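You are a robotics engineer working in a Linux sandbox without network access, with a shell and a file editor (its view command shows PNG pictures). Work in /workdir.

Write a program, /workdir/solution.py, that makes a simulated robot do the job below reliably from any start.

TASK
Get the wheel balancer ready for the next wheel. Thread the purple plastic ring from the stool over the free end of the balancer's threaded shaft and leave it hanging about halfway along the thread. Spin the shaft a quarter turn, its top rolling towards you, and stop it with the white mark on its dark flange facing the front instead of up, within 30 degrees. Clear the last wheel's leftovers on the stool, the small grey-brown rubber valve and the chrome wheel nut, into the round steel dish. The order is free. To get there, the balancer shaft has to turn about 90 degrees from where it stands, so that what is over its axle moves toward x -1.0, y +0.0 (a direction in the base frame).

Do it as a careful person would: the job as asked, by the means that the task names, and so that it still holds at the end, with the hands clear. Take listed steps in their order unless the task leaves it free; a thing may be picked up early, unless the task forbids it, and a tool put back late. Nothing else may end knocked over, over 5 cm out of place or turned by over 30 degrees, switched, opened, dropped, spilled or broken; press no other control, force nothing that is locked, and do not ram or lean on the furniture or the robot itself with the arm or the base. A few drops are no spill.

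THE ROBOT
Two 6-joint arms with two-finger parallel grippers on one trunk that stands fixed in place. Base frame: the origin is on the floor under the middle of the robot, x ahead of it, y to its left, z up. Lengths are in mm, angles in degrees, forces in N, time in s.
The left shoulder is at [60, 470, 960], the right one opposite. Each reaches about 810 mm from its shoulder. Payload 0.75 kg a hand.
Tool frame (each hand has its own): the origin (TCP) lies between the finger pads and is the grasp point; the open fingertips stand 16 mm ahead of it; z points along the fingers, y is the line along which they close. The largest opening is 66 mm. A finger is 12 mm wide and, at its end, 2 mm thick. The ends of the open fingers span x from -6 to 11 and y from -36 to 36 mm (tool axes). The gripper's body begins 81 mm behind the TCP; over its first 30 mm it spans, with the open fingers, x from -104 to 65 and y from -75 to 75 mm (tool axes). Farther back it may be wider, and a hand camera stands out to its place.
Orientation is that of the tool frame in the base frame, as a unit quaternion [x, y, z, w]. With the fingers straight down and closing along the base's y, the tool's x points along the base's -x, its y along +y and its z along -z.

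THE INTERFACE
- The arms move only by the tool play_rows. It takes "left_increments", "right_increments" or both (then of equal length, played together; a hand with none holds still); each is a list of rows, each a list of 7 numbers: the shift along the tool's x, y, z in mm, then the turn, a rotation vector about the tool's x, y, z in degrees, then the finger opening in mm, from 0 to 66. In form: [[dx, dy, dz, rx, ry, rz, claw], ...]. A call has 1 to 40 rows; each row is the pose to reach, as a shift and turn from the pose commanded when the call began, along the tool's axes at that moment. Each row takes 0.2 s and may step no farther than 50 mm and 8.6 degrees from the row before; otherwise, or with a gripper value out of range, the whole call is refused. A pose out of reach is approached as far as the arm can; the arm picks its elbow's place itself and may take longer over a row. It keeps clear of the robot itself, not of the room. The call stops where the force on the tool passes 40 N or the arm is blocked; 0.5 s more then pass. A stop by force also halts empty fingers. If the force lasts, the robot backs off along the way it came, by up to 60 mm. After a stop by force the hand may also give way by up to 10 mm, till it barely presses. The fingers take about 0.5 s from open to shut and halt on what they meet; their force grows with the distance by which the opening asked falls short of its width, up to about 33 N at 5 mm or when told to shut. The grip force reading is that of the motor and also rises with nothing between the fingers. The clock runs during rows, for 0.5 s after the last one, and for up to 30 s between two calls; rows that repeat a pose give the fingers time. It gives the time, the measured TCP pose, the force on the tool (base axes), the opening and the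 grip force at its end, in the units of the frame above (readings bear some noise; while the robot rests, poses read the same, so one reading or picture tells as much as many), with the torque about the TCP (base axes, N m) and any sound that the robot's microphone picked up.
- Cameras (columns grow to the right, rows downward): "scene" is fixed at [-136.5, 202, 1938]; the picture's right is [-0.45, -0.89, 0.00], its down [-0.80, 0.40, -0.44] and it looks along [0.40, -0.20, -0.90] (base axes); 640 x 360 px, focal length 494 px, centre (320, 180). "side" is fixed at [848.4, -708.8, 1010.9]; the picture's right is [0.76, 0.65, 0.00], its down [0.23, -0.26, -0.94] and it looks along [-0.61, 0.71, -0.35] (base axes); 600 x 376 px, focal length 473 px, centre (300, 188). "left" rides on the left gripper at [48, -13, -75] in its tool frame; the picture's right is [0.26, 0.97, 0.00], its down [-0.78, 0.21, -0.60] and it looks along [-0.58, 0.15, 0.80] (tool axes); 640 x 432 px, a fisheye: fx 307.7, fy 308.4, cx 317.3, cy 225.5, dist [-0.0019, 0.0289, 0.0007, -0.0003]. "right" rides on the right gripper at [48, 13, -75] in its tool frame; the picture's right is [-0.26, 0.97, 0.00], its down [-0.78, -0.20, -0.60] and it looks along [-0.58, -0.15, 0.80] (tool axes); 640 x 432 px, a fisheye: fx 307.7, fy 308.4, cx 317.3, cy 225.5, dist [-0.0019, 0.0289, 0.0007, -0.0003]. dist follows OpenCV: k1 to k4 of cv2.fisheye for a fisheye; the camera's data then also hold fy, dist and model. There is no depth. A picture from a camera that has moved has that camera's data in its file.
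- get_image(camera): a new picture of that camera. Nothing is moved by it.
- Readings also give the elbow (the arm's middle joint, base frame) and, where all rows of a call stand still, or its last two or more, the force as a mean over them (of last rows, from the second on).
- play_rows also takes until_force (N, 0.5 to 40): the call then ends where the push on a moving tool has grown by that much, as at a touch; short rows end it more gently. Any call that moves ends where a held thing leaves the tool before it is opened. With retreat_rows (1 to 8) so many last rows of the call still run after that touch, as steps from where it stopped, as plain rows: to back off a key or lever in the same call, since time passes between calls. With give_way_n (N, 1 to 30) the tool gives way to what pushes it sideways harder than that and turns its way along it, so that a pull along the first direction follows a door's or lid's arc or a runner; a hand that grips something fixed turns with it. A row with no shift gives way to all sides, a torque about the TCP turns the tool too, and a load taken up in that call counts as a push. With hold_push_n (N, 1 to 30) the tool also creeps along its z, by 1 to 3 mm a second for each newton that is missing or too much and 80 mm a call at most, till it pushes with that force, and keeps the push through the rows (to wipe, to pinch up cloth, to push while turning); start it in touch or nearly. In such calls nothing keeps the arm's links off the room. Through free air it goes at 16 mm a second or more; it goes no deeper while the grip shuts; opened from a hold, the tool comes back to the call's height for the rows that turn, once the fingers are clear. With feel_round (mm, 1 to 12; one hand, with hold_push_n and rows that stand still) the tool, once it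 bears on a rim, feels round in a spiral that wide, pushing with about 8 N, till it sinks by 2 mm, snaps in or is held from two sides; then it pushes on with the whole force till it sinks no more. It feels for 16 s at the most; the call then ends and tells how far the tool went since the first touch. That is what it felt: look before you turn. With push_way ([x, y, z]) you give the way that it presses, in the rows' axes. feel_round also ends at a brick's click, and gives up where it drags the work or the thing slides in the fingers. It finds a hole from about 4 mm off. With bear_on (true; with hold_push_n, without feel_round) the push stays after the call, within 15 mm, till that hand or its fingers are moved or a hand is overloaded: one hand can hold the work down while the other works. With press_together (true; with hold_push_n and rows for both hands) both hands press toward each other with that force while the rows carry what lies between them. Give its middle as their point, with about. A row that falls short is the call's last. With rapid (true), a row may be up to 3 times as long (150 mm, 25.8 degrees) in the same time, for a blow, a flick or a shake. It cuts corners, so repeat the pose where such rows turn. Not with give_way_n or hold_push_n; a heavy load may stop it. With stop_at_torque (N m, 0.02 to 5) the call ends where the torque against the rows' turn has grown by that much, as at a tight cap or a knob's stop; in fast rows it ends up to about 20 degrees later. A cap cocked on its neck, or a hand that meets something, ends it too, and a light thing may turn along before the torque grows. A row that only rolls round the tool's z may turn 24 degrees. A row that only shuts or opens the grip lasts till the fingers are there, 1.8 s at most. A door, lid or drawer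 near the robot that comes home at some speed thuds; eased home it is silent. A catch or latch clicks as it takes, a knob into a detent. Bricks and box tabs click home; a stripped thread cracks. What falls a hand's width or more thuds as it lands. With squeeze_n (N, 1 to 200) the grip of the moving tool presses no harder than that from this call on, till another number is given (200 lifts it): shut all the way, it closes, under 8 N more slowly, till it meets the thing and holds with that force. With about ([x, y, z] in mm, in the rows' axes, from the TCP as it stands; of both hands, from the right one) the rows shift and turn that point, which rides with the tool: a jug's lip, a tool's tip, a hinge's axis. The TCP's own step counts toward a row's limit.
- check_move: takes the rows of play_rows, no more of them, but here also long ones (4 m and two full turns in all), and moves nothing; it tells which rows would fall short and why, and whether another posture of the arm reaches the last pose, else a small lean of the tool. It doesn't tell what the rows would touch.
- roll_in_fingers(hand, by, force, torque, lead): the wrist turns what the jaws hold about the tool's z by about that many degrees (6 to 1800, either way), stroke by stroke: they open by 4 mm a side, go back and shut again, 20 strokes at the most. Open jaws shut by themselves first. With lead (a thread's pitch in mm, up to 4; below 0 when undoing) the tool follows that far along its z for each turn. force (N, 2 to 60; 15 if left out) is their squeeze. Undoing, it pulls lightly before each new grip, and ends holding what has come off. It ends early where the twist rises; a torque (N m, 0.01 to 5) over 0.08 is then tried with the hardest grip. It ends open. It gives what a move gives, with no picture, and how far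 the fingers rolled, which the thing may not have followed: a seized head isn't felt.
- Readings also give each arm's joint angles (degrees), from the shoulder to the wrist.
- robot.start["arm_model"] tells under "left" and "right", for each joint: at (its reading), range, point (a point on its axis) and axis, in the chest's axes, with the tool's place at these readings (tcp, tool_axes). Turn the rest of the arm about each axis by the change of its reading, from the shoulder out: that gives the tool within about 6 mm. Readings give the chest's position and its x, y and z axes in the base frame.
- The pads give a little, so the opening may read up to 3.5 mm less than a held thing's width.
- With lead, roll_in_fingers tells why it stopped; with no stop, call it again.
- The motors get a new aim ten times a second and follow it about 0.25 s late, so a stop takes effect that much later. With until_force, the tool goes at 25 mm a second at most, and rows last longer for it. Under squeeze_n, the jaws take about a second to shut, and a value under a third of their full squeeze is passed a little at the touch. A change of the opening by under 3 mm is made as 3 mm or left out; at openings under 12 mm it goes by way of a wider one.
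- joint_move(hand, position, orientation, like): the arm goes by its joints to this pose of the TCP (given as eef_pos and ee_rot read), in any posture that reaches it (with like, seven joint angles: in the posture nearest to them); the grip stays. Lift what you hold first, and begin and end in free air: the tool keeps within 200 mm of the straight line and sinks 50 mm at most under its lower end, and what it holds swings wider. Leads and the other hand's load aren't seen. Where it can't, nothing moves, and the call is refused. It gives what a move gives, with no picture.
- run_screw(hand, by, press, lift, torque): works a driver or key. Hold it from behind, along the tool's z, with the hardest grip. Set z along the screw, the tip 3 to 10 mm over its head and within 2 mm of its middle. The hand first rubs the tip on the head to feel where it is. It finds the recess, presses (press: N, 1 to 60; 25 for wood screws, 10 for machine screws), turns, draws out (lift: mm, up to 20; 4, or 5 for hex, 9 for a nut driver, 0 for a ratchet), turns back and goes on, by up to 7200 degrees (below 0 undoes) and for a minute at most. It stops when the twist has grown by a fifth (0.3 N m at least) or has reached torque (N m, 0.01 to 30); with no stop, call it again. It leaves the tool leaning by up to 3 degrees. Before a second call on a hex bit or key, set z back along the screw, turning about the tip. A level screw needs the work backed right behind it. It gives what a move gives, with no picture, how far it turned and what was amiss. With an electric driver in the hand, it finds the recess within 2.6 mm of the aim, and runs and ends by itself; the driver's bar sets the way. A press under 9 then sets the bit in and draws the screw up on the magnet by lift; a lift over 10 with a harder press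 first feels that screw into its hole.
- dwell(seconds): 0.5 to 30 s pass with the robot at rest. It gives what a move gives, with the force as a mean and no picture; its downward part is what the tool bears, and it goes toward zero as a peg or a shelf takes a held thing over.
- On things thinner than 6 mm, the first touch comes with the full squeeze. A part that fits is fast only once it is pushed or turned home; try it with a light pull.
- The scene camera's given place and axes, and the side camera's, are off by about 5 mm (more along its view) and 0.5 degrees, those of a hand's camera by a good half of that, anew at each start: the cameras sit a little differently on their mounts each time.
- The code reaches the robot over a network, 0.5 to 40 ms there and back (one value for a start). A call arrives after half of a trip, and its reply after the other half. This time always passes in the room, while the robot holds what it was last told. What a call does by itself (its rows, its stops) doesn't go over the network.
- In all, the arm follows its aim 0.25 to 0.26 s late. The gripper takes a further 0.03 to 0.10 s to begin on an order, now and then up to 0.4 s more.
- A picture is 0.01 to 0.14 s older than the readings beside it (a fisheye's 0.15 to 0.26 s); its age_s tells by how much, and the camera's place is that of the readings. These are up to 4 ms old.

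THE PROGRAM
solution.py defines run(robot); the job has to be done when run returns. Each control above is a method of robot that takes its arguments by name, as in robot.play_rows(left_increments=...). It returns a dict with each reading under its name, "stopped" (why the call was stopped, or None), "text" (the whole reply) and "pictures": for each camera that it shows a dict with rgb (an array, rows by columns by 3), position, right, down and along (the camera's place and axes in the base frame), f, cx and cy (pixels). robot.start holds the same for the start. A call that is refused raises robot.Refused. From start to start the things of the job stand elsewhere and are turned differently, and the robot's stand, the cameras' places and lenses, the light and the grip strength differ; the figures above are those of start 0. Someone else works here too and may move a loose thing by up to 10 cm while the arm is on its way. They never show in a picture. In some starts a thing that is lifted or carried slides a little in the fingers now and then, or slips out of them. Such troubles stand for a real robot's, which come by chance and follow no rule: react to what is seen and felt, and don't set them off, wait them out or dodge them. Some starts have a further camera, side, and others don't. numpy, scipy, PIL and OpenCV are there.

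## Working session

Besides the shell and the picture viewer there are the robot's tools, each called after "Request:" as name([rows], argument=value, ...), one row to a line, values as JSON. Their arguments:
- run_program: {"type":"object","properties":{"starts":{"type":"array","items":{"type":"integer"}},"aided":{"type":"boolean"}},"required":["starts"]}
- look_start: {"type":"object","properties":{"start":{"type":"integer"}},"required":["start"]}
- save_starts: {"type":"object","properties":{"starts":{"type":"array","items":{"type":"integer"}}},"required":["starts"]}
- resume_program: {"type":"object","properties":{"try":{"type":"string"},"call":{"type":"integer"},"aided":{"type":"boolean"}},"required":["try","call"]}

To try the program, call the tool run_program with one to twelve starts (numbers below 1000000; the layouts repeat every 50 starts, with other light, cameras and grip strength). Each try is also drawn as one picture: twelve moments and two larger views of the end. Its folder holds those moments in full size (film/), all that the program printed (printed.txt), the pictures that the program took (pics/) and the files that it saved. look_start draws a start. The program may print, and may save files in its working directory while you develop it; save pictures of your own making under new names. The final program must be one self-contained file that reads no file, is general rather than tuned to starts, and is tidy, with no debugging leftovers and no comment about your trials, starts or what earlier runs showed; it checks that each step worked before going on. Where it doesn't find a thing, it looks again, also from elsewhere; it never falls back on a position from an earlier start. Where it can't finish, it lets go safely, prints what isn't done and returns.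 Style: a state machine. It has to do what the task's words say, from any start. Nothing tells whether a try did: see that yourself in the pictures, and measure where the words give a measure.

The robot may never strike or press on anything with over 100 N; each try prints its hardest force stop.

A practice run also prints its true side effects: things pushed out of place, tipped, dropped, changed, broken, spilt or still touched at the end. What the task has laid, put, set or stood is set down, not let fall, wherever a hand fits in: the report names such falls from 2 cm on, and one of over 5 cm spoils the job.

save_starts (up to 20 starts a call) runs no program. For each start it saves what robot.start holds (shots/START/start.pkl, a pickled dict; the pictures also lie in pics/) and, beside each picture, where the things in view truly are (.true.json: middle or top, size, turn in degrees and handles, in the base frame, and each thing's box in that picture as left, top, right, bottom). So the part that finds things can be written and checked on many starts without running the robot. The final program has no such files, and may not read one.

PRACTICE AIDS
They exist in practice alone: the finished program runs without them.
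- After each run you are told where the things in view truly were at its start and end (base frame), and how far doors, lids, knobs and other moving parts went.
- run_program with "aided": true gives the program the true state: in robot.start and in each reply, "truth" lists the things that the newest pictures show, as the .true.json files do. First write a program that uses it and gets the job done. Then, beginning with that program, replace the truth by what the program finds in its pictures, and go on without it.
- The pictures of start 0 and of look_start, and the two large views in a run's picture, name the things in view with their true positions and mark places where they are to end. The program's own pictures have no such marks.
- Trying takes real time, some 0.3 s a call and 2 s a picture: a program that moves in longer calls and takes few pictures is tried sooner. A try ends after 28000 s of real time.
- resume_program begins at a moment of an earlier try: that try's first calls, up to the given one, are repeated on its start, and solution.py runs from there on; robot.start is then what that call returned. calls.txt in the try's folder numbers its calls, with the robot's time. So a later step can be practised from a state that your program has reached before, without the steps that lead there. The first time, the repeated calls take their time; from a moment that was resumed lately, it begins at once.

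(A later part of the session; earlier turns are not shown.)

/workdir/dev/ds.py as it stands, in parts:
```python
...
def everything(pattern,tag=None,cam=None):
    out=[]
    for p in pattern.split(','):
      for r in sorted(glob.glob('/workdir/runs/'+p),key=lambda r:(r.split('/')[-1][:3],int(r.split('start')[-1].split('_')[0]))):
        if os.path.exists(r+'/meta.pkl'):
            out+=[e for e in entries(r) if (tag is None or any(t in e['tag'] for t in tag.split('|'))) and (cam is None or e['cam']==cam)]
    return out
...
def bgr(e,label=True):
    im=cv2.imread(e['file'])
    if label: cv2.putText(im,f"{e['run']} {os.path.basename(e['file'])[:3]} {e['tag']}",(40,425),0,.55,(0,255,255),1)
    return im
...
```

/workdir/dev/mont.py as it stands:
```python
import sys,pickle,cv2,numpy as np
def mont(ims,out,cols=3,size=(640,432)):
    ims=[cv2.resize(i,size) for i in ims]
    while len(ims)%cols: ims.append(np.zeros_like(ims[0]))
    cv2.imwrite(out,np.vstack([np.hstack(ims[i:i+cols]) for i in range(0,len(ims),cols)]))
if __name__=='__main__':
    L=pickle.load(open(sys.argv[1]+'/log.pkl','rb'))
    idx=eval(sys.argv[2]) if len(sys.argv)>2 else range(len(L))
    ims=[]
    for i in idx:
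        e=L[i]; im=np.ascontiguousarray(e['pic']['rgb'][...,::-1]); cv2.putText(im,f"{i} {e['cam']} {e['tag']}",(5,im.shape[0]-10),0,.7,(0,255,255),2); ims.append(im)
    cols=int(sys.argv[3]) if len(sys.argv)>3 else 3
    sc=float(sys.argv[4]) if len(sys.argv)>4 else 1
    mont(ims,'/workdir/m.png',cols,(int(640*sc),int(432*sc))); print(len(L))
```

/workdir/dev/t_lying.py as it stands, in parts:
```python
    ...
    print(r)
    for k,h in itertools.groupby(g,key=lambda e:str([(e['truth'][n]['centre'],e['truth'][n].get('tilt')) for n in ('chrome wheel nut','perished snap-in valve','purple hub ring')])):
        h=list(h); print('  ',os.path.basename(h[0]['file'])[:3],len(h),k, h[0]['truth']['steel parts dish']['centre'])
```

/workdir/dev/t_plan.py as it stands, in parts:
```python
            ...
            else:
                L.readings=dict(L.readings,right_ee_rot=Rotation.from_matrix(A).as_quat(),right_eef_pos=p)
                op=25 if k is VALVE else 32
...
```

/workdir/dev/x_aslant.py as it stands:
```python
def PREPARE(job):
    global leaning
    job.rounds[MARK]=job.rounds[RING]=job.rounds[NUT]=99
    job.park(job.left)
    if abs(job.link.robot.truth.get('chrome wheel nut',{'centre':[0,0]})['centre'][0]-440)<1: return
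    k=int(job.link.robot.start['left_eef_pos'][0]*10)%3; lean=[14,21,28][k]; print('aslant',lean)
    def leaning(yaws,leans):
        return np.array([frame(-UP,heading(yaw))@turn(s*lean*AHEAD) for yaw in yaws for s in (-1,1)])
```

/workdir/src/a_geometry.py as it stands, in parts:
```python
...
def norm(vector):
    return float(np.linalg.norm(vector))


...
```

```bash
cd /workdir && python3 - <<'EOF'
import sys; sys.path.insert(0,'dev')
from ds import *
ims=[]
for run,name in (('037_start1','chrome wheel nut'),('037_start7','purple hub ring')):
    last=None; E=everything(run)
    for i,e in enumerate(E):
        c=e['truth'][name]['centre']; print(run,os.path.basename(e['file']),e['tag'],c,name in e['seen'],np.round(e['r']['right_eef_pos']))
        if last is not None and np.linalg.norm(np.subtract(c,last))>10: ims+=[bgr(E[i-1]),bgr(e)]
        last=c
mont(ims,'m.png',2,(640,432))
EOF
grep -v "find_" runs/037_start7/log.txt | cut -c1-150 | sed -n 8,36p
```

```text
037_start1 003_right.png survey_stool valve  [322.0, -320.0, 650.0] True [ 399. -373.  940.]
037_start1 006_right.png survey_stool valve  [322.0, -320.0, 650.0] True [ 338. -300.  980.]
037_start1 011_right.png pick valve 80.0 [322.0, -320.0, 650.0] True [ 286. -331.  735.]
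037_start1 014_right.png pick valve 29.0 [301.0, -264.0, 650.0] True [ 287. -336.  686.]
037_start1 023_right.png set_down valve  [301.0, -264.0, 650.0] True [ 453. -277.  724.]
037_start1 035_right.png survey_stool valve  [301.0, -264.0, 650.0] True [ 321. -305.  985.]
037_start7 003_right.png survey_stool valve  [289.0, -303.0, 640.0] True [ 449. -322.  961.]
037_start7 006_right.png survey_stool valve  [289.0, -303.0, 640.0] True [ 410. -362.  980.]
037_start7 010_right.png survey_stool valve  [289.0, -303.0, 640.0] True [ 309. -246.  984.]
037_start7 015_right.png pick valve 80.0 [289.0, -303.0, 640.0] True [ 413. -318.  729.]
037_start7 019_right.png pick valve 80.0 [289.0, -303.0, 640.0] True [ 412. -337.  724.]
037_start7 022_right.png pick valve 29.0 [289.0, -303.0, 640.0] True [ 393. -333.  686.]
037_start7 031_right.png set_down valve  [327.0, -261.0, 640.0] True [ 448. -198.  723.]
037_start7 044_right.png survey_stool valve  [327.0, -261.0, 640.0] True [ 363. -336.  913.]
037_start7 049_right.png pick valve 80.0 [327.0, -261.0, 640.0] True [ 363. -262.  733.]
037_start7 052_right.png pick valve 29.0 [327.0, -261.0, 640.0] True [ 392. -286.  687.]
037_start7 061_right.png set_down valve  [327.0, -261.0, 640.0] True [ 482. -209.  724.]
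037_start7 074_right.png survey_stool valve  [327.0, -261.0, 640.0] True [ 374. -342.  902.]
13 LOOK right pick valve 80.0 {'alve': ([375.0, -332.0, 644.0], 0)}
      plan_grasp [ 380.  -334.9  661. ] y [ 50.3   0.  -26.8] z [-26.8   0.  -50.3] 0.0s
15   r at [ 412.3 -337.4  723.7] err [-5.3 -2.5 -8. ] F [14.  3. -9.] w 33.9 j [ 17.  48.  89.   8.  72. 102.]
16 LOOK right pick valve 80.0 {'alve': ([375.0, -332.0, 644.0], 0)}
      plan_grasp [ 380.4 -333.5  661. ] y [ 50.3   0.  -26.8] z [-26.8   0.  -50.3] 0.0s
17   r at [ 393.3 -333.4  686. ] err [-0.7  0.1 -0.7] F [4. 0. 5.] w 33.9 j [ 18.  51.  93.   9.  64. 102.]
18 LOOK right pick valve 29.0 {'alve': ([375.0, -332.0, 644.0], 0)}
      plan_grasp [ 381.4 -334.6  661. ] y [ 50.3   0.  -26.8] z [-26.8   0.  -50.3] 0.0s
19   r at [ 380.6 -335.   660.8] err [-0.8 -0.4 -0.2] F [ 3. -0.  5.] w 33.9 j [ 18.  53.  94.  10.  60. 101.]
20   r at [ 381.  -335.2  659.6] err [ 3.  -0.6  5. ] F [11. -0. 15.] w 32.7 j [ 18.  54.  94.  10.  59. 101.]
21   r grip 0 -> 12.6 33.4 F [ 6.  0. 11.]
22   r at [ 375.9 -334.5  664.8] err [-2.1  0.1 -1.8] F [ 10.   4. -14.] w 12.3 j [ 18.  53.  95.  10.  60. 101.]
      plan_lift [ 388.3 -292.4  723.6]  0.0s
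23   r at [ 385.8 -293.4  720.6] err [-2.5 -1.  -3. ] F [ -2.  -1. -10.] w 12.3 j [ 23.  47.  92.  11.  69. 106.]
      plan_set_down [ 448.6 -197.2  671.9] y [ 47.2 -16.6 -27.3] z [-25.9   8.8 -50. ] 0.1s
24   r at [ 447.9 -198.   723.1] err [-0.7 -0.8 -1.8] F [-18.  -9.   5.] w 12.3 j [ 27.  59.  65.  20.  78. 128.]
25 LOOK right set_down valve  {'alve': ([440.0, -193.0, 709.0], 1)}
      plan_set_down [ 417.4 -286.7  659.6] y [ 47.3 -17.2 -26.8] z [-25.1   9.2 -50.3] 0.2s
26   r at [ 445.3 -199.3  734.9] err [-2.6 -1.3 -4.7] F [ 18.   9. -10.] w 12.3 j [ 27.  57.  66.  20.  80. 128.]
27   r at [ 417.6 -286.6  739.7] err [0.2 0.1 0.1] F [16.  6. -9.] w 12.3 j [ 19.  46.  89.  18.  69. 119.]
28   r at [ 419.  -288.2  661. ] err [ 1.6 -1.5  1.4] F [-11.  -3.   9.] w 12.0 j [ 19.  57.  84.  19.  62. 116.]
29   r grip 32.3 -> 32.1 0.1 F [-11.  -3.   8.]
30   r at [ 429.2 -293.6  682.2] err [-0.5 -0.9 -0.1] F [-2. -0. -9.] w 32.1 j [ 17.  55.  84.  19.  65. 116.]
31   r at [ 428.5 -294.6  805.2] err [-0.7 -1.   0.2] F [16.  6. -8.] w 32.1 j [ 17.  39.  87.  17.  77. 120.]
33   r grip 66.0 -> 66.0 0.2 F [13.  4.  2.]
36 LOOK right survey_stool valve  {'alve': ([411.0, -284.0, 644.0], 0)}
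      plan_grasp [ 399.3 -270.2  661. ] y [-49.2  10.5 -26.8] z [ 26.2  -5.6 -50.3] 0.0s
37   r grip 34.0 -> 33.9 0.0 F [2. 1. 6.]
39   r at [ 363.3 -262.4  732.6] err [0.7 0.  0.9] F [-7. -4.  8.] w 33.9 j [ 47.  30. 129. -77.  24.  42.]
```

View /workdir/m.png

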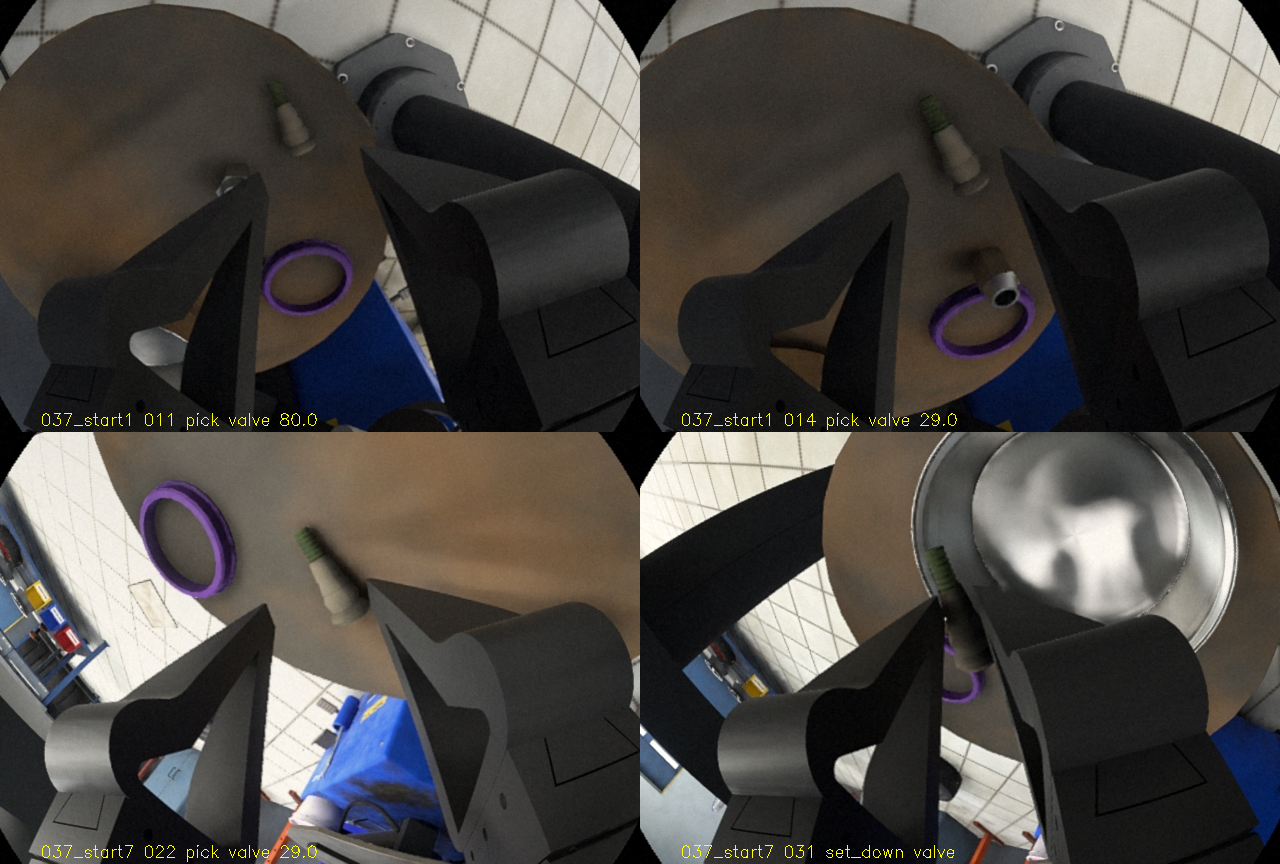

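```bash
cd /workdir && cat build.sh && ./build.sh && wc -l solution.py && awk 'length>120{print FILENAME": "FNR}' solution.py; python3 -m pyflakes solution.py 2>&1 | head; grep -n -i -E "debug|recorder|pickle|open\(|truth|TODO|start [0-9]|trial|imwrite" solution.py | head -20; sed -n 1,260p solution.py
```

```text
#!/bin/bash
# build.sh [dev [extra]]
cd /workdir
if [ -z "$1" ]; then cat src/*.py > solution.py; else cat src/*.py dev/rec.py $2 > solution.py; fi
python3 -c "import solution" && rm -rf __pycache__ && wc -l solution.py
1714 solution.py
1714 solution.py
python3.13: No module named pyflakes
"""Gets the wheel balancer ready: turns its shaft, hangs the ring on it, and clears the valve and nut into the dish.

The left hand works at the shaft and the right hand at the stool; the ring passes from right to left. All places come
from the hand cameras, which look again at each stage of an approach. The state machine is the class Job.
"""
import enum
import itertools
from dataclasses import dataclass, field

import cv2
import numpy as np
from scipy import ndimage
from scipy.optimize import least_squares
from scipy.spatial.transform import Rotation

# Lengths are in mm and angles in degrees.
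AHEAD, LEFT, UP = np.eye(3)

# The things of the job.
STOOL_RADIUS, STOOL_HEIGHT = 164.0, 635.0
DISH_RADIUS, DISH_BORE, DISH_HEIGHT, DISH_FLOOR = 60.0, 47.0, 50.0, 14.0
NUT_RADIUS, NUT_HEIGHT = 11.0, 30.0
VALVE_RADIUS = 9.0
RING_BORE, RING_WALL, RING_LIP, RING_HEIGHT, RING_LIP_HEIGHT = 29.25, 34.25, 37.0, 9.0, 2.0
SHAFT_RADIUS, SHAFT_END_RADIUS, SHAFT_HEIGHT = 18.0, 17.0, 700.0
THREAD_LENGTH, THREAD_PITCH = 250.0, 8.1
FLANGE_RADIUS, FLANGE_WIDTH = 90.0, 20.0

# The robot.
WRIST_LENGTH, ARM_LENGTH, BENT_ARM_LENGTH = 200.0, 600.0, 550.0
CAMERA_PLACE = np.array([48.0, 13.0, -75.0])
FINGER_COLOUR = np.array([0.975, 1.0, 1.045], np.float32)
WIDE_OPEN, FULL_SQUEEZE = 66.0, 200.0
PLATFORM_FRONT, PLATFORM_UNDERSIDE, PLATFORM_TOP = 180.0, 780.0, 838.0

# The areas in front of the robot that are searched, one to each side.
SEARCH_LEFT, SEARCH_RIGHT, SEARCH_RADIUS = np.array([440.0, 160.0]), np.array([430.0, -260.0]), 280


# ---------------------------------------------------------------- geometry

def norm(vector):
    return float(np.linalg.norm(vector))


def unit(vectors):
    vectors = np.asarray(vectors, float)
    return vectors / np.linalg.norm(vectors, axis=-1, keepdims=True)


def across(vector, axis):
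    """The part of a vector that is square to a unit axis."""
    return vector - np.multiply.outer(vector @ axis, axis)


def turn(rotation_vector):
    return cv2.Rodrigues(np.radians(np.asarray(rotation_vector, float)))[0]


def turn_of(matrix):
    return Rotation.from_matrix(matrix).as_rotvec(degrees=True)


def frame(z, y):
    """Axes with the given z and a y as near to the given one as can be."""
    z = unit(z)
    y = unit(across(np.asarray(y, float), z))
    return np.column_stack([np.cross(y, z), y, z])


def heading(degrees):
    angle = np.radians(degrees)
    return np.stack([np.cos(angle), np.sin(angle), np.zeros_like(angle)], axis=-1)


def at_height(point, z):
    return np.array([point[0], point[1], z])


def robust_fit(residuals, spread, scales, start=None):
    """Least squares that shrugs off outliers, each unknown having a zero-mean prior."""
    spread = np.asarray(spread, float)
    x = np.zeros(len(spread)) if start is None else start
    for scale in scales:
        def weighted(x):
            r = residuals(x) / scale
            return np.concatenate([np.sign(r) * np.sqrt(np.log1p(r * r)), x / spread])

        def slopes(x):
            base = weighted(x)
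            return np.column_stack([(weighted(x + step) - base) / 0.05 for step in 0.05 * np.eye(len(x))])

        x = least_squares(weighted, x, slopes, max_nfev=15, ftol=1e-4).x
    return x


# ---------------------------------------------------------------- hand cameras

def sample(image, pixels, outside=0.0):
    """Interpolated image values at an array of (column, row) positions."""
    shape = pixels.shape[:-1]
    grid = np.asarray(pixels, np.float32).reshape(-1, shape[-1], 2)
    values = cv2.remap(image, grid, None, cv2.INTER_LINEAR, borderValue=(outside,) * 4)
    return values.reshape(shape + image.shape[2:])


def blur(image, sigma):
    return cv2.GaussianBlur(image, (0, 0), sigma)


def finger_points(opening, side):
    """Points round one finger, in the tool frame."""
    sections = np.array([(16, -4, 9, 2), (-10, -10, 14, 14), (-44, -11, 24, 20), (-50, -12, 29, 24),
                         (-80, -14, 29, 24)], float)
    z = np.array([16, 10, 4, -3, -10, -20, -31, -44, -50, -62, -80.0])
    back, front, thick = (np.interp(-z, -sections[:, 0], sections[:, k]) for k in (1, 2, 3))
    return np.stack([np.column_stack([x, side * (opening / 2 + y), z])
                     for x in (back, front) for y in (0 * z, thick)], axis=1)


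class View:
    """A fisheye picture, with the camera's pose and that of the hand that carries it."""

    def __init__(self, picture, tool, tool_axes, opening):
        self.rgb = np.asarray(picture["rgb"], np.float32)
        self.focal = np.array([picture["f"], picture["fy"]])
        self.centre = np.array([picture["cx"], picture["cy"]])
        self.distortion = np.r_[np.asarray(picture["dist"], float)[::-1], 1.0]
        self.position = np.array(picture["position"], float)
        self.axes = frame(picture["along"], picture["down"])
        self.tool, self.tool_axes, self.opening = tool, tool_axes, opening

    def project(self, points):
        local = (points - self.position) @ self.axes
        radius = np.hypot(local[..., 0], local[..., 1]) + 1e-9
        angle = np.arctan2(radius, local[..., 2])
        stretch = angle * np.polyval(self.distortion, angle * angle) / radius
        return self.centre + self.focal * local[..., :2] * stretch[..., None]

    def rays(self, pixels):
        offset = (pixels - self.centre) / self.focal
        radius = np.linalg.norm(offset, axis=-1, keepdims=True) + 1e-12
        angle = radius
        for _ in range(8):
            angle = radius / np.polyval(self.distortion, angle * angle)
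        return np.concatenate([np.sin(angle) * offset / radius, np.cos(angle)], axis=-1) @ self.axes.T

    def on_plane(self, pixels, z):
        rays = self.rays(pixels)
        return self.position + rays * (z - self.position[2]) / rays[..., 2:]

    def from_tool(self, points):
        return self.tool + points @ self.tool_axes.T

    def to_tool(self, points):
        return (points - self.tool) @ self.tool_axes

    def fingers(self):
        mask = np.zeros(self.rgb.shape[:2], np.uint8)
        for side in (-1, 1):
            pixels = self.project(self.from_tool(finger_points(self.opening, side)))
            for upper, lower in zip(pixels, pixels[1:]):
                cv2.fillConvexPoly(mask, cv2.convexHull(np.vstack([upper, lower]).astype(np.int32)), 1)
        return mask

    def clear(self, margin=6):
        """1 where the picture shows the room, 0 on the fingers and beyond the lens's rim."""
        mask = np.zeros(self.rgb.shape[:2], np.uint8)
        cv2.circle(mask, tuple(int(v) for v in self.centre), int(1.08 * self.focal[0]), 1, -1)
        return cv2.erode(mask & ~self.fingers(), np.ones((2 * margin + 1,) * 2, np.uint8)).astype(np.float32)

    def colour_cast(self):
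        """The camera's gain in each colour, read off the grey fingers."""
        colours = blur(self.rgb, 3)[self.fingers() > 0]
        colours = colours[colours[:, 1] > 15]
        return np.median(colours / colours[:, 1:2], axis=0) / FINGER_COLOUR


class Mount:
    """Where a hand camera really sits, learnt from the outline of the fingertips in its pictures."""

    TIP = np.array([(-1, 0, 17), (1, 1.5, 17), (7, 0, 17), (9, 1.5, 17),
                    (-10.5, 2.6, -9.5), (-6.5, 14, -9.5), (13.6, 2.6, -9.5), (13.8, 14, -9.5)])

    def __init__(self):
        self.shifts = np.mgrid[-6.3:6.4:0.7, -6.3:6.4:0.7, -8:8.1:1].reshape(3, -1).T
        self.evidence = -0.0005 * np.sum(self.shifts ** 2, axis=1)

    @property
    def shift(self):
        return self.shifts[np.argmax(self.evidence)]

    @property
    def known(self):
        return self.evidence.max() > 1.5

    def learn(self, view):
        light = np.log(blur(view.rgb.max(axis=-1), 1.0) + 20)
        fits = []
        for side in (-1, 1):
            corners = view.from_tool((self.TIP + [0, view.opening / 2, 0]) * [1, side, 1])
            pixels = view.project(corners)
            hull = cv2.convexHull(pixels.astype(np.float32), returnPoints=False)[:, 0]
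            points, normals = [], []
            for a, b in zip(hull, np.roll(hull, -1)):
                edge = pixels[b] - pixels[a]
                for share in np.arange(2, norm(edge) - 2, 4) / norm(edge) if min(a, b) < 4 else []:
                    points.append(corners[a] + share * (corners[b] - corners[a]))
                    normals.append(unit([edge[1], -edge[0]]))
            pixels = view.project(np.array(points) - (self.shifts @ view.tool_axes.T)[:, None])
            steps = sample(light, pixels + 1.5 * np.array(normals)) - sample(light, pixels - 1.5 * np.array(normals))
            fits.append(np.mean(steps / (np.abs(steps) + 0.3), axis=1))
        if min(fit.max() for fit in fits) > 0.35:
            self.evidence += np.mean(fits, axis=0)


# ---------------------------------------------------------------- arms

class Setback(Exception):
    """A step did not work out."""


class OutOfReach(Setback):
    """A move was not begun."""


@dataclass
class Load:
    """What a hand holds."""
    outline: np.ndarray  # Points round it, in the tool frame.
    rest_axes: np.ndarray = None  # Tool axes with which it can be set down, if there are any.


class Link:
    """The robot together with its latest readings."""

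    def __init__(self, robot):
        self.robot, self.readings = robot, robot.start

    def call(self, control, **arguments):
        try:
            self.readings = getattr(self.robot, control)(**arguments)
        except self.robot.Refused as refusal:
            raise OutOfReach(f"{control} was refused: {refusal}") from refusal
        return self.readings


class Arm:
    """One arm. Its aim leads the wanted path by what the joints' friction holds back."""

    ROWS_PER_CALL = 20
    FRICTION_LIMIT = 20.0  # The largest shortfall that is put down to friction.
    BLOCKED = 13.0  # A shortfall that is too large for a hand near its work.

    def __init__(self, link, side):
        self.link, self.side = link, side
        start = link.robot.start
        model = start["arm_model"][side]
        chest, chest_axes = np.array(start["chest position"]), np.array(start["chest axes"])
        self.used = np.flatnonzero(np.any(model["axis"], axis=1))
```

```bash
cd /workdir && cp solution.py /tmp/solution_038.py && python3 - <<'E'
import ast,re,collections
src=open('solution.py').read()
t=ast.parse(src)
words=collections.Counter(re.findall(r'[A-Za-z_]\w*',src))
defs=set()
for n in ast.walk(t):
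    if isinstance(n,(ast.FunctionDef,ast.ClassDef)): defs.add(n.name)
    if isinstance(n,ast.Name) and isinstance(n.ctx,ast.Store): defs.add(n.id)
    if isinstance(n,ast.Attribute) and isinstance(n.ctx,ast.Store): defs.add(n.attr)
    if isinstance(n,ast.arg): defs.add(n.arg)
print([d for d in defs if words[d]<2])
# unused locals
for f in ast.walk(t):
    if isinstance(f,ast.FunctionDef):
        st={n.id for n in ast.walk(f) if isinstance(n,ast.Name) and isinstance(n.ctx,ast.Store)}|{a.arg for a in f.args.args}
        ld={n.id for n in ast.walk(f) if isinstance(n,ast.Name) and isinstance(n.ctx,ast.Load)}
        u=st-ld-{'_','self'}
        if u: print(f.name,u)
E
```

```text
[]
```

Request:
run_program(starts=[160,161,162,163,164,165,166,167,168,169,170,171])

```text
start 160: the program ran to its end; ended at 248 s after 157 calls; force stops 0; side effects: none; picture: runs/038_start160/film.png
truly, at the start (base frame, mm): purple hub ring middle [383.0, -124.0, 640.0], turned 5.0 degrees; balancer shaft thread top [520.0, 240.0, 718.0], turned 0.0 degrees; balancer shaft middle [520.0, 384.0, 700.0], turned to 0.0 degrees (shut 0.0, open 360.0); perished snap-in valve middle [422.0, -238.0, 644.0], turned -50.0 degrees; top dish top [567.0, -124.0, 649.0], turned 166.0 degrees; chrome wheel nut middle [610.0, -239.0, 650.0], turned -152.0 degrees; steel parts dish middle [567.0, -124.0, 660.0], turned 166.0 degrees; workshop stool middle [500.0, -150.0, 318.0], turned -90.0 degrees
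truly, at the end (base frame, mm): purple hub ring middle [523.0, 241.0, 686.0], turned -1.0 degrees; balancer shaft thread top [520.0, 240.0, 718.0], turned 0.0 degrees; balancer shaft middle [520.0, 384.0, 700.0], turned to 88.7 degrees (shut 0.0, open 360.0); perished snap-in valve middle [587.0, -118.0, 658.0], turned -5.0 degrees; top dish top [567.0, -124.0, 649.0], turned 166.0 degrees; chrome wheel nut middle [557.0, -126.0, 664.0], turned -159.0 degrees; steel parts dish middle [567.0, -124.0, 660.0], turned 166.0 degrees
truly, parts that move: balancer shaft turns from 0 (shut) to 360 (open) degrees: 0 at the start, 0 to 88.7 on the way, 88.7 at the end; balancer hood turns from 0 (shut) to 72 (open) degrees: 72 at the start, 72 to 72 on the way, 72 at the end; distance gauge arm slides from 0 (shut) to 190 (open) mm: -0 at the start, -0 to -0 on the way, -0 at the end; wheel balancer main switch turns from 0 (shut) to 90 (open) degrees: 90 at the start, 90 to 90 on the way, 90 at the end
Setback in PICK: the ring is no longer where it was seen

start 161: the program ran to its end; ended at 236 s after 153 calls; force stops 0; side effects: none; picture: runs/038_start161/film.png
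truly, at the start (base frame, mm): purple hub ring middle [348.0, -201.0, 640.0], turned -92.0 degrees; balancer shaft thread top [470.0, 140.0, 718.0], turned 0.0 degrees; balancer shaft middle [470.0, 284.0, 700.0], turned to 0.0 degrees (shut 0.0, open 360.0); perished snap-in valve middle [523.0, -340.0, 644.0], turned -9.0 degrees; top dish top [454.0, -217.0, 649.0], turned -179.0 degrees; chrome wheel nut middle [364.0, -364.0, 650.0], turned -48.0 degrees; steel parts dish middle [454.0, -217.0, 660.0], turned -179.0 degrees; balancer hood middle [766.0, 251.0, 844.0], turned to 72.0 degrees (shut 0.0, open 72.0); workshop stool middle [450.0, -250.0, 318.0], turned -90.0 degrees
truly, at the end (base frame, mm): purple hub ring middle [468.0, 138.0, 686.0], turned -180.0 degrees; balancer shaft thread top [470.0, 140.0, 718.0], turned 0.0 degrees; balancer shaft middle [470.0, 284.0, 700.0], turned to 90.6 degrees (shut 0.0, open 360.0); perished snap-in valve middle [459.0, -198.0, 658.0], turned -8.0 degrees; top dish top [454.0, -217.0, 649.0], turned -179.0 degrees; chrome wheel nut middle [428.0, -215.0, 664.0], turned -69.0 degrees; steel parts dish middle [454.0, -217.0, 660.0], turned -179.0 degrees; workshop stool middle [450.0, -250.0, 318.0], turned -90.0 degrees
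truly, parts that move: balancer shaft turns from 0 (shut) to 360 (open) degrees: 0 at the start, 0 to 90.6 on the way, 90.6 at the end; balancer hood turns from 0 (shut) to 72 (open) degrees: 72 at the start, 72 to 72 on the way, 72 at the end; distance gauge arm slides from 0 (shut) to 190 (open) mm: -0 at the start, -0 to -0 on the way, -0 at the end
Setback in PICK: the ring is no longer where it was seen

start 162: the program ran to its end; ended at 222 s after 137 calls; force stops 0; side effects: none; picture: runs/038_start162/film.png
truly, at the start (base frame, mm): purple hub ring middle [415.0, -151.0, 640.0], turned 100.0 degrees; balancer shaft thread top [520.0, 240.0, 718.0], turned 0.0 degrees; balancer shaft middle [520.0, 384.0, 700.0], turned to 0.0 degrees (shut 0.0, open 360.0); perished snap-in valve middle [428.0, -234.0, 644.0], turned 108.0 degrees; top dish top [570.0, -105.0, 649.0], turned -83.0 degrees; chrome wheel nut middle [590.0, -202.0, 650.0], turned 25.0 degrees; steel parts dish middle [570.0, -105.0, 660.0], turned -83.0 degrees; workshop stool middle [500.0, -150.0, 318.0], turned -90.0 degrees
truly, at the end (base frame, mm): purple hub ring middle [522.0, 233.0, 686.0], turned 174.0 degrees; balancer shaft thread top [520.0, 240.0, 718.0], turned 0.0 degrees; balancer shaft middle [520.0, 384.0, 700.0], turned to 90.1 degrees (shut 0.0, open 360.0); perished snap-in valve middle [580.0, -85.0, 658.0], turned 82.0 degrees; top dish top [571.0, -106.0, 649.0], turned -85.0 degrees; chrome wheel nut middle [550.0, -116.0, 664.0], turned -25.0 degrees
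truly, parts that move: balancer shaft turns from 0 (shut) to 360 (open) degrees: 0 at the start, 0 to 90.1 on the way, 90.1 at the end; balancer hood turns from 0 (shut) to 72 (open) degrees: 72 at the start, 72 to 72 on the way, 72 at the end; distance gauge arm slides from 0 (shut) to 190 (open) mm: -0 at the start, -0 to -0 on the way, -0 at the end

start 163: the program ran to its end; ended at 229 s after 150 calls; force stops 0; side effects: none; picture: runs/038_start163/film.png
truly, at the start (base frame, mm): purple hub ring middle [261.0, -246.0, 640.0], turned -32.0 degrees; balancer shaft thread top [370.0, 90.0, 718.0], turned 0.0 degrees; balancer shaft middle [370.0, 234.0, 700.0], turned to 0.0 degrees (shut 0.0, open 360.0); perished snap-in valve middle [340.0, -356.0, 644.0], turned -179.0 degrees; top dish top [409.0, -238.0, 649.0], turned -77.0 degrees; chrome wheel nut middle [440.0, -371.0, 650.0], turned 22.0 degrees; steel parts dish middle [409.0, -238.0, 660.0], turned -77.0 degrees; workshop stool middle [350.0, -300.0, 318.0], turned -90.0 degrees; balancer hood middle [666.0, 201.0, 844.0], turned to 72.0 degrees (shut 0.0, open 72.0)
truly, at the end (base frame, mm): purple hub ring middle [372.0, 94.0, 686.0], turned 3.0 degrees; balancer shaft thread top [370.0, 90.0, 718.0], turned 0.0 degrees; balancer shaft middle [370.0, 234.0, 700.0], turned to 93.1 degrees (shut 0.0, open 360.0); perished snap-in valve middle [413.0, -221.0, 658.0], turned 178.0 degrees; top dish top [409.0, -238.0, 649.0], turned -77.0 degrees; chrome wheel nut middle [393.0, -250.0, 664.0], turned 31.0 degrees; steel parts dish middle [409.0, -238.0, 660.0], turned -77.0 degrees; balancer hood middle [666.0, 201.0, 844.0], turned to 72.0 degrees (shut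 0.0, open 72.0); distance gauge arm middle [408.0, 542.0, 802.0], slid to -0.0 (shut 0.0, open 190.0); workshop stool middle [350.0, -300.0, 318.0], turned -90.0 degrees
truly, parts that move: balancer shaft turns from 0 (shut) to 360 (open) degrees: 0 at the start, 0 to 93.1 on the way, 93.1 at the end; balancer hood turns from 0 (shut) to 72 (open) degrees: 72 at the start, 72 to 72 on the way, 72 at the end; distance gauge arm slides from 0 (shut) to 190 (open) mm: -0 at the start, -0 to -0 on the way, -0 at the end

start 164: the program ran to its end; ended at 265 s after 159 calls; force stops 0; side effects: none; picture: runs/038_start164/film.png
truly, at the start (base frame, mm): purple hub ring middle [283.0, -281.0, 640.0], turned 64.0 degrees; balancer shaft thread top [420.0, 140.0, 718.0], turned 0.0 degrees; balancer shaft middle [420.0, 284.0, 700.0], turned to 0.0 degrees (shut 0.0, open 360.0); perished snap-in valve middle [373.0, -371.0, 644.0], turned 25.0 degrees; top dish top [463.0, -183.0, 649.0], turned 94.0 degrees; chrome wheel nut middle [353.0, -284.0, 650.0], turned 69.0 degrees; steel parts dish middle [463.0, -183.0, 660.0], turned 94.0 degrees; workshop stool middle [400.0, -250.0, 318.0], turned -90.0 degrees
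truly, at the end (base frame, mm): purple hub ring middle [423.0, 135.0, 686.0], turned -1.0 degrees; balancer shaft thread top [420.0, 140.0, 718.0], turned 0.0 degrees; balancer shaft middle [420.0, 284.0, 700.0], turned to 90.9 degrees (shut 0.0, open 360.0); perished snap-in valve middle [479.0, -176.0, 657.0], turned -62.0 degrees; top dish top [463.0, -183.0, 649.0], turned 93.0 degrees; chrome wheel nut middle [439.0, -171.0, 659.0], turned 64.0 degrees; steel parts dish middle [463.0, -183.0, 660.0], turned 93.0 degrees; balancer hood middle [716.0, 251.0, 844.0], turned to 72.0 degrees (shut 0.0, open 72.0); workshop stool middle [400.0, -250.0, 318.0], turned -90.0 degrees
truly, parts that move: balancer shaft turns from 0 (shut) to 360 (open) degrees: 0 at the start, 0 to 90.9 on the way, 90.9 at the end; balancer hood turns from 0 (shut) to 72 (open) degrees: 72 at the start, 72 to 72 on the way, 72 at the end; distance gauge arm slides from 0 (shut) to 190 (open) mm: -0 at the start, -0 to -0 on the way, -0 at the end
Setback in SET_DOWN: stopped in row 8 (right hand): the held thing left the tool; the commanded pose is now the measured one

start 165: the program ran to its end; ended at 215 s after 138 calls; force stops 0; side effects: none; picture: runs/038_start165/film.png
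truly, at the start (base frame, mm): purple hub ring middle [300.0, -175.0, 640.0], turned -84.0 degrees; balancer shaft thread top [420.0, 140.0, 718.0], turned 0.0 degrees; balancer shaft middle [420.0, 284.0, 700.0], turned to 0.0 degrees (shut 0.0, open 360.0); perished snap-in valve middle [381.0, -341.0, 644.0], turned 130.0 degrees; top dish top [460.0, -232.0, 649.0], turned 89.0 degrees; chrome wheel nut middle [295.0, -291.0, 650.0], turned -85.0 degrees; steel parts dish middle [460.0, -232.0, 660.0], turned 89.0 degrees; balancer hood middle [716.0, 251.0, 844.0], turned to 72.0 degrees (shut 0.0, open 72.0); workshop stool middle [400.0, -250.0, 318.0], turned -90.0 degrees
truly, at the end (base frame, mm): purple hub ring middle [424.0, 146.0, 686.0], turned 1.0 degrees; balancer shaft thread top [420.0, 140.0, 718.0], turned 0.0 degrees; balancer shaft middle [420.0, 284.0, 700.0], turned to 93.3 degrees (shut 0.0, open 360.0); perished snap-in valve middle [468.0, -226.0, 658.0], turned 129.0 degrees; top dish top [460.0, -232.0, 649.0], turned 89.0 degrees; chrome wheel nut middle [431.0, -233.0, 664.0], turned -107.0 degrees; steel parts dish middle [460.0, -232.0, 660.0], turned 89.0 degrees; balancer hood middle [716.0, 251.0, 844.0], turned to 72.0 degrees (shut 0.0, open 72.0); workshop stool middle [400.0, -250.0, 318.0], turned -90.0 degrees
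truly, parts that move: balancer shaft turns from 0 (shut) to 360 (open) degrees: 0 at the start, 0 to 93.3 on the way, 93.3 at the end; balancer hood turns from 0 (shut) to 72 (open) degrees: 72 at the start, 72 to 72 on the way, 72 at the end; distance gauge arm slides from 0 (shut) to 190 (open) mm: -0 at the start, -0 to -0 on the way, -0 at the end

start 166: the program ran to its end; ended at 222 s after 139 calls; force stops 0; side effects: none; picture: runs/038_start166/film.png
truly, at the start (base frame, mm): purple hub ring middle [330.0, -113.0, 640.0], turned -167.0 degrees; balancer shaft thread top [420.0, 190.0, 718.0], turned 0.0 degrees; balancer shaft middle [420.0, 334.0, 700.0], turned to 0.0 degrees (shut 0.0, open 360.0); perished snap-in valve middle [418.0, -319.0, 644.0], turned -79.0 degrees; top dish top [476.0, -155.0, 649.0], turned 86.0 degrees; chrome wheel nut middle [349.0, -204.0, 650.0], turned -53.0 degrees; steel parts dish middle [476.0, -155.0, 660.0], turned 86.0 degrees; workshop stool middle [400.0, -200.0, 318.0], turned -90.0 degrees
truly, at the end (base frame, mm): purple hub ring middle [418.0, 192.0, 688.0], turned -178.0 degrees; balancer shaft thread top [420.0, 190.0, 718.0], turned 0.0 degrees; balancer shaft middle [420.0, 334.0, 700.0], turned to 96.0 degrees (shut 0.0, open 360.0); perished snap-in valve middle [483.0, -149.0, 657.0], turned -58.0 degrees; top dish top [476.0, -155.0, 649.0], turned 86.0 degrees; chrome wheel nut middle [471.0, -137.0, 664.0], turned 22.0 degrees; steel parts dish middle [476.0, -155.0, 660.0], turned 86.0 degrees; balancer hood middle [716.0, 301.0, 844.0], turned to 72.0 degrees (shut 0.0, open 72.0)
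truly, parts that move: balancer shaft turns from 0 (shut) to 360 (open) degrees: 0 at the start, 0 to 96 on the way, 96 at the end; balancer hood turns from 0 (shut) to 72 (open) degrees: 72 at the start, 72 to 72 on the way, 72 at the end; distance gauge arm slides from 0 (shut) to 190 (open) mm: -0 at the start, -0 to -0 on the way, -0 at the end

start 167: the program ran to its end; ended at 227 s after 144 calls; force stops 0; side effects: none; picture: runs/038_start167/film.png
truly, at the start (base frame, mm): purple hub ring middle [285.0, -321.0, 640.0], turned -176.0 degrees; balancer shaft thread top [420.0, 90.0, 718.0], turned 0.0 degrees; balancer shaft middle [420.0, 234.0, 700.0], turned to 0.0 degrees (shut 0.0, open 360.0); perished snap-in valve middle [319.0, -408.0, 644.0], turned 110.0 degrees; top dish top [481.0, -248.0, 649.0], turned -6.0 degrees; chrome wheel nut middle [386.0, -302.0, 650.0], turned 73.0 degrees; steel parts dish middle [481.0, -248.0, 660.0], turned -6.0 degrees; balancer hood middle [716.0, 201.0, 844.0], turned to 72.0 degrees (shut 0.0, open 72.0)
truly, at the end (base frame, mm): purple hub ring middle [419.0, 99.0, 686.0], turned -178.0 degrees; balancer shaft thread top [420.0, 90.0, 718.0], turned 0.0 degrees; balancer shaft middle [420.0, 234.0, 700.0], turned to 91.9 degrees (shut 0.0, open 360.0); perished snap-in valve middle [464.0, -248.0, 658.0], turned 91.0 degrees; top dish top [481.0, -248.0, 649.0], turned -7.0 degrees; chrome wheel nut middle [503.0, -240.0, 664.0], turned 75.0 degrees; steel parts dish middle [481.0, -248.0, 660.0], turned -7.0 degrees; distance gauge arm middle [457.0, 542.0, 802.0], slid to -0.0 (shut 0.0, open 190.0); balancer hood middle [716.0, 201.0, 844.0], turned to 72.0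 degrees (shut 0.0, open 72.0); workshop stool middle [400.0, -300.0, 318.0], turned -90.0 degrees
truly, parts that move: balancer shaft turns from 0 (shut) to 360 (open) degrees: 0 at the start, 0 to 91.9 on the way, 91.9 at the end; balancer hood turns from 0 (shut) to 72 (open) degrees: 72 at the start, 72 to 72 on the way, 72 at the end; distance gauge arm slides from 0 (shut) to 190 (open) mm: -0 at the start, -0 to -0 on the way, -0 at the end

start 168: the program ran to its end; ended at 221 s after 139 calls; force stops 0; side effects: none; picture: runs/038_start168/film.png
truly, at the start (base frame, mm): purple hub ring middle [320.0, -248.0, 640.0], turned 83.0 degrees; balancer shaft thread top [420.0, 90.0, 718.0], turned 0.0 degrees; balancer shaft middle [420.0, 234.0, 700.0], turned to 0.0 degrees (shut 0.0, open 360.0); perished snap-in valve middle [333.0, -338.0, 644.0], turned 47.0 degrees; top dish top [475.0, -256.0, 649.0], turned -25.0 degrees; chrome wheel nut middle [462.0, -379.0, 650.0], turned 138.0 degrees; steel parts dish middle [475.0, -256.0, 660.0], turned -25.0 degrees; balancer hood middle [716.0, 201.0, 844.0], turned to 72.0 degrees (shut 0.0, open 72.0); workshop stool middle [400.0, -300.0, 318.0], turned -90.0 degrees
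truly, at the end (base frame, mm): purple hub ring middle [422.0, 91.0, 686.0], turned 177.0 degrees; balancer shaft thread top [420.0, 90.0, 718.0], turned 0.0 degrees; balancer shaft middle [420.0, 234.0, 700.0], turned to 90.2 degrees (shut 0.0, open 360.0); perished snap-in valve middle [489.0, -272.0, 658.0], turned 45.0 degrees; top dish top [475.0, -256.0, 649.0], turned -25.0 degrees; chrome wheel nut middle [456.0, -259.0, 664.0], turned 114.0 degrees; steel parts dish middle [475.0, -256.0, 660.0], turned -25.0 degrees; balancer hood middle [716.0, 201.0, 844.0], turned to 72.0 degrees (shut 0.0, open 72.0); workshop stool middle [400.0, -300.0, 318.0], turned -90.0 degrees
truly, parts that move: balancer shaft turns from 0 (shut) to 360 (open) degrees: 0 at the start, 0 to 90.2 on the way, 90.2 at the end; balancer hood turns from 0 (shut) to 72 (open) degrees: 72 at the start, 72 to 72 on the way, 72 at the end; distance gauge arm slides from 0 (shut) to 190 (open) mm: -0 at the start, -0 to -0 on the way, -0 at the end

start 169: the program ran to its end; ended at 221 s after 134 calls; force stops 0; side effects: none; picture: runs/038_start169/film.png
truly, at the start (base frame, mm): purple hub ring middle [333.0, -96.0, 640.0], turned 6.0 degrees; balancer shaft thread top [420.0, 190.0, 718.0], turned 0.0 degrees; balancer shaft middle [420.0, 334.0, 700.0], turned to 0.0 degrees (shut 0.0, open 360.0); perished snap-in valve middle [353.0, -188.0, 644.0], turned -179.0 degrees; top dish top [498.0, -203.0, 649.0], turned 87.0 degrees; chrome wheel nut middle [308.0, -225.0, 650.0], turned 96.0 degrees; steel parts dish middle [498.0, -203.0, 660.0], turned 87.0 degrees; balancer hood middle [716.0, 301.0, 844.0], turned to 72.0 degrees (shut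 0.0, open 72.0); workshop stool middle [400.0, -200.0, 318.0], turned -90.0 degrees
truly, at the end (base frame, mm): purple hub ring middle [422.0, 188.0, 686.0], turned 0.0 degrees; balancer shaft thread top [420.0, 190.0, 718.0], turned 0.0 degrees; balancer shaft middle [420.0, 334.0, 700.0], turned to 91.1 degrees (shut 0.0, open 360.0); perished snap-in valve middle [499.0, -184.0, 658.0], turned 180.0 degrees; top dish top [498.0, -203.0, 649.0], turned 87.0 degrees; chrome wheel nut middle [475.0, -218.0, 664.0], turned 113.0 degrees; steel parts dish middle [498.0, -203.0, 660.0], turned 87.0 degrees; balancer hood middle [716.0, 301.0, 844.0], turned to 72.0 degrees (shut 0.0, open 72.0)
truly, parts that move: balancer shaft turns from 0 (shut) to 360 (open) degrees: 0 at the start, 0 to 91.1 on the way, 91.1 at the end; balancer hood turns from 0 (shut) to 72 (open) degrees: 72 at the start, 72 to 72 on the way, 72 at the end; distance gauge arm slides from 0 (shut) to 190 (open) mm: -0 at the start, -0 to -0 on the way, -0 at the end

start 170: the program ran to its end; ended at 222 s after 144 calls; force stops 0; side effects: none; picture: runs/038_start170/film.png
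truly, at the start (base frame, mm): purple hub ring middle [316.0, -191.0, 640.0], turned -80.0 degrees; balancer shaft thread top [420.0, 140.0, 718.0], turned 0.0 degrees; balancer shaft middle [420.0, 284.0, 700.0], turned to 0.0 degrees (shut 0.0, open 360.0); perished snap-in valve middle [458.0, -351.0, 644.0], turned 162.0 degrees; top dish top [492.0, -234.0, 649.0], turned -168.0 degrees; chrome wheel nut middle [365.0, -266.0, 650.0], turned -2.0 degrees; steel parts dish middle [492.0, -234.0, 660.0], turned -168.0 degrees; workshop stool middle [400.0, -250.0, 318.0], turned -90.0 degrees
truly, at the end (base frame, mm): purple hub ring middle [419.0, 132.0, 687.0], turned 180.0 degrees; balancer shaft thread top [420.0, 140.0, 718.0], turned 0.0 degrees; balancer shaft middle [420.0, 284.0, 700.0], turned to 92.1 degrees (shut 0.0, open 360.0); perished snap-in valve middle [491.0, -252.0, 658.0], turned -180.0 degrees; top dish top [492.0, -234.0, 649.0], turned -168.0 degrees; chrome wheel nut middle [515.0, -231.0, 664.0], turned 2.0 degrees; steel parts dish middle [492.0, -234.0, 660.0], turned -168.0 degrees; balancer hood middle [716.0, 251.0, 844.0], turned to 72.0 degrees (shut 0.0, open 72.0); workshop stool middle [400.0, -250.0, 318.0], turned -90.0 degrees
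truly, parts that move: balancer shaft turns from 0 (shut) to 360 (open) degrees: 0 at the start, 0 to 92.1 on the way, 92.1 at the end; balancer hood turns from 0 (shut) to 72 (open) degrees: 72 at the start, 72 to 72 on the way, 72 at the end; distance gauge arm slides from 0 (shut) to 190 (open) mm: -0 at the start, -0 to -0 on the way, -0 at the end

start 171: the program ran to its end; ended at 244 s after 154 calls; force stops 0; side effects: none; picture: runs/038_start171/film.png
truly, at the start (base frame, mm): purple hub ring middle [282.0, -192.0, 640.0], turned 87.0 degrees; balancer shaft thread top [420.0, 190.0, 718.0], turned 0.0 degrees; balancer shaft middle [420.0, 334.0, 700.0], turned to 0.0 degrees (shut 0.0, open 360.0); perished snap-in valve middle [467.0, -287.0, 644.0], turned -164.0 degrees; top dish top [403.0, -121.0, 649.0], turned 167.0 degrees; chrome wheel nut middle [281.0, -264.0, 650.0], turned -74.0 degrees; steel parts dish middle [403.0, -121.0, 660.0], turned 167.0 degrees; balancer hood middle [716.0, 301.0, 844.0], turned to 72.0 degrees (shut 0.0, open 72.0); workshop stool middle [400.0, -200.0, 318.0], turned -90.0 degrees
truly, at the end (base frame, mm): purple hub ring middle [420.0, 178.0, 688.0], turned 1.0 degrees; balancer shaft thread top [420.0, 190.0, 718.0], turned 0.0 degrees; balancer shaft middle [420.0, 334.0, 700.0], turned to 89.8 degrees (shut 0.0, open 360.0); perished snap-in valve middle [408.0, -101.0, 658.0], turned -173.0 degrees; top dish top [403.0, -121.0, 649.0], turned 167.0 degrees; chrome wheel nut middle [387.0, -126.0, 664.0], turned -52.0 degrees; steel parts dish middle [403.0, -121.0, 660.0], turned 167.0 degrees; balancer hood middle [716.0, 301.0, 844.0], turned to 72.0 degrees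 (shut 0.0, open 72.0)
truly, parts that move: balancer shaft turns from 0 (shut) to 360 (open) degrees: 0 at the start, 0 to 89.8 on the way, 89.8 at the end; balancer hood turns from 0 (shut) to 72 (open) degrees: 72 at the start, 72 to 72 on the way, 72 at the end; distance gauge arm slides from 0 (shut) to 190 (open) mm: -0 at the start, -0 to -0 on the way, -0 at the end
Setback in PICK: the valve is no longer where it was seen
```

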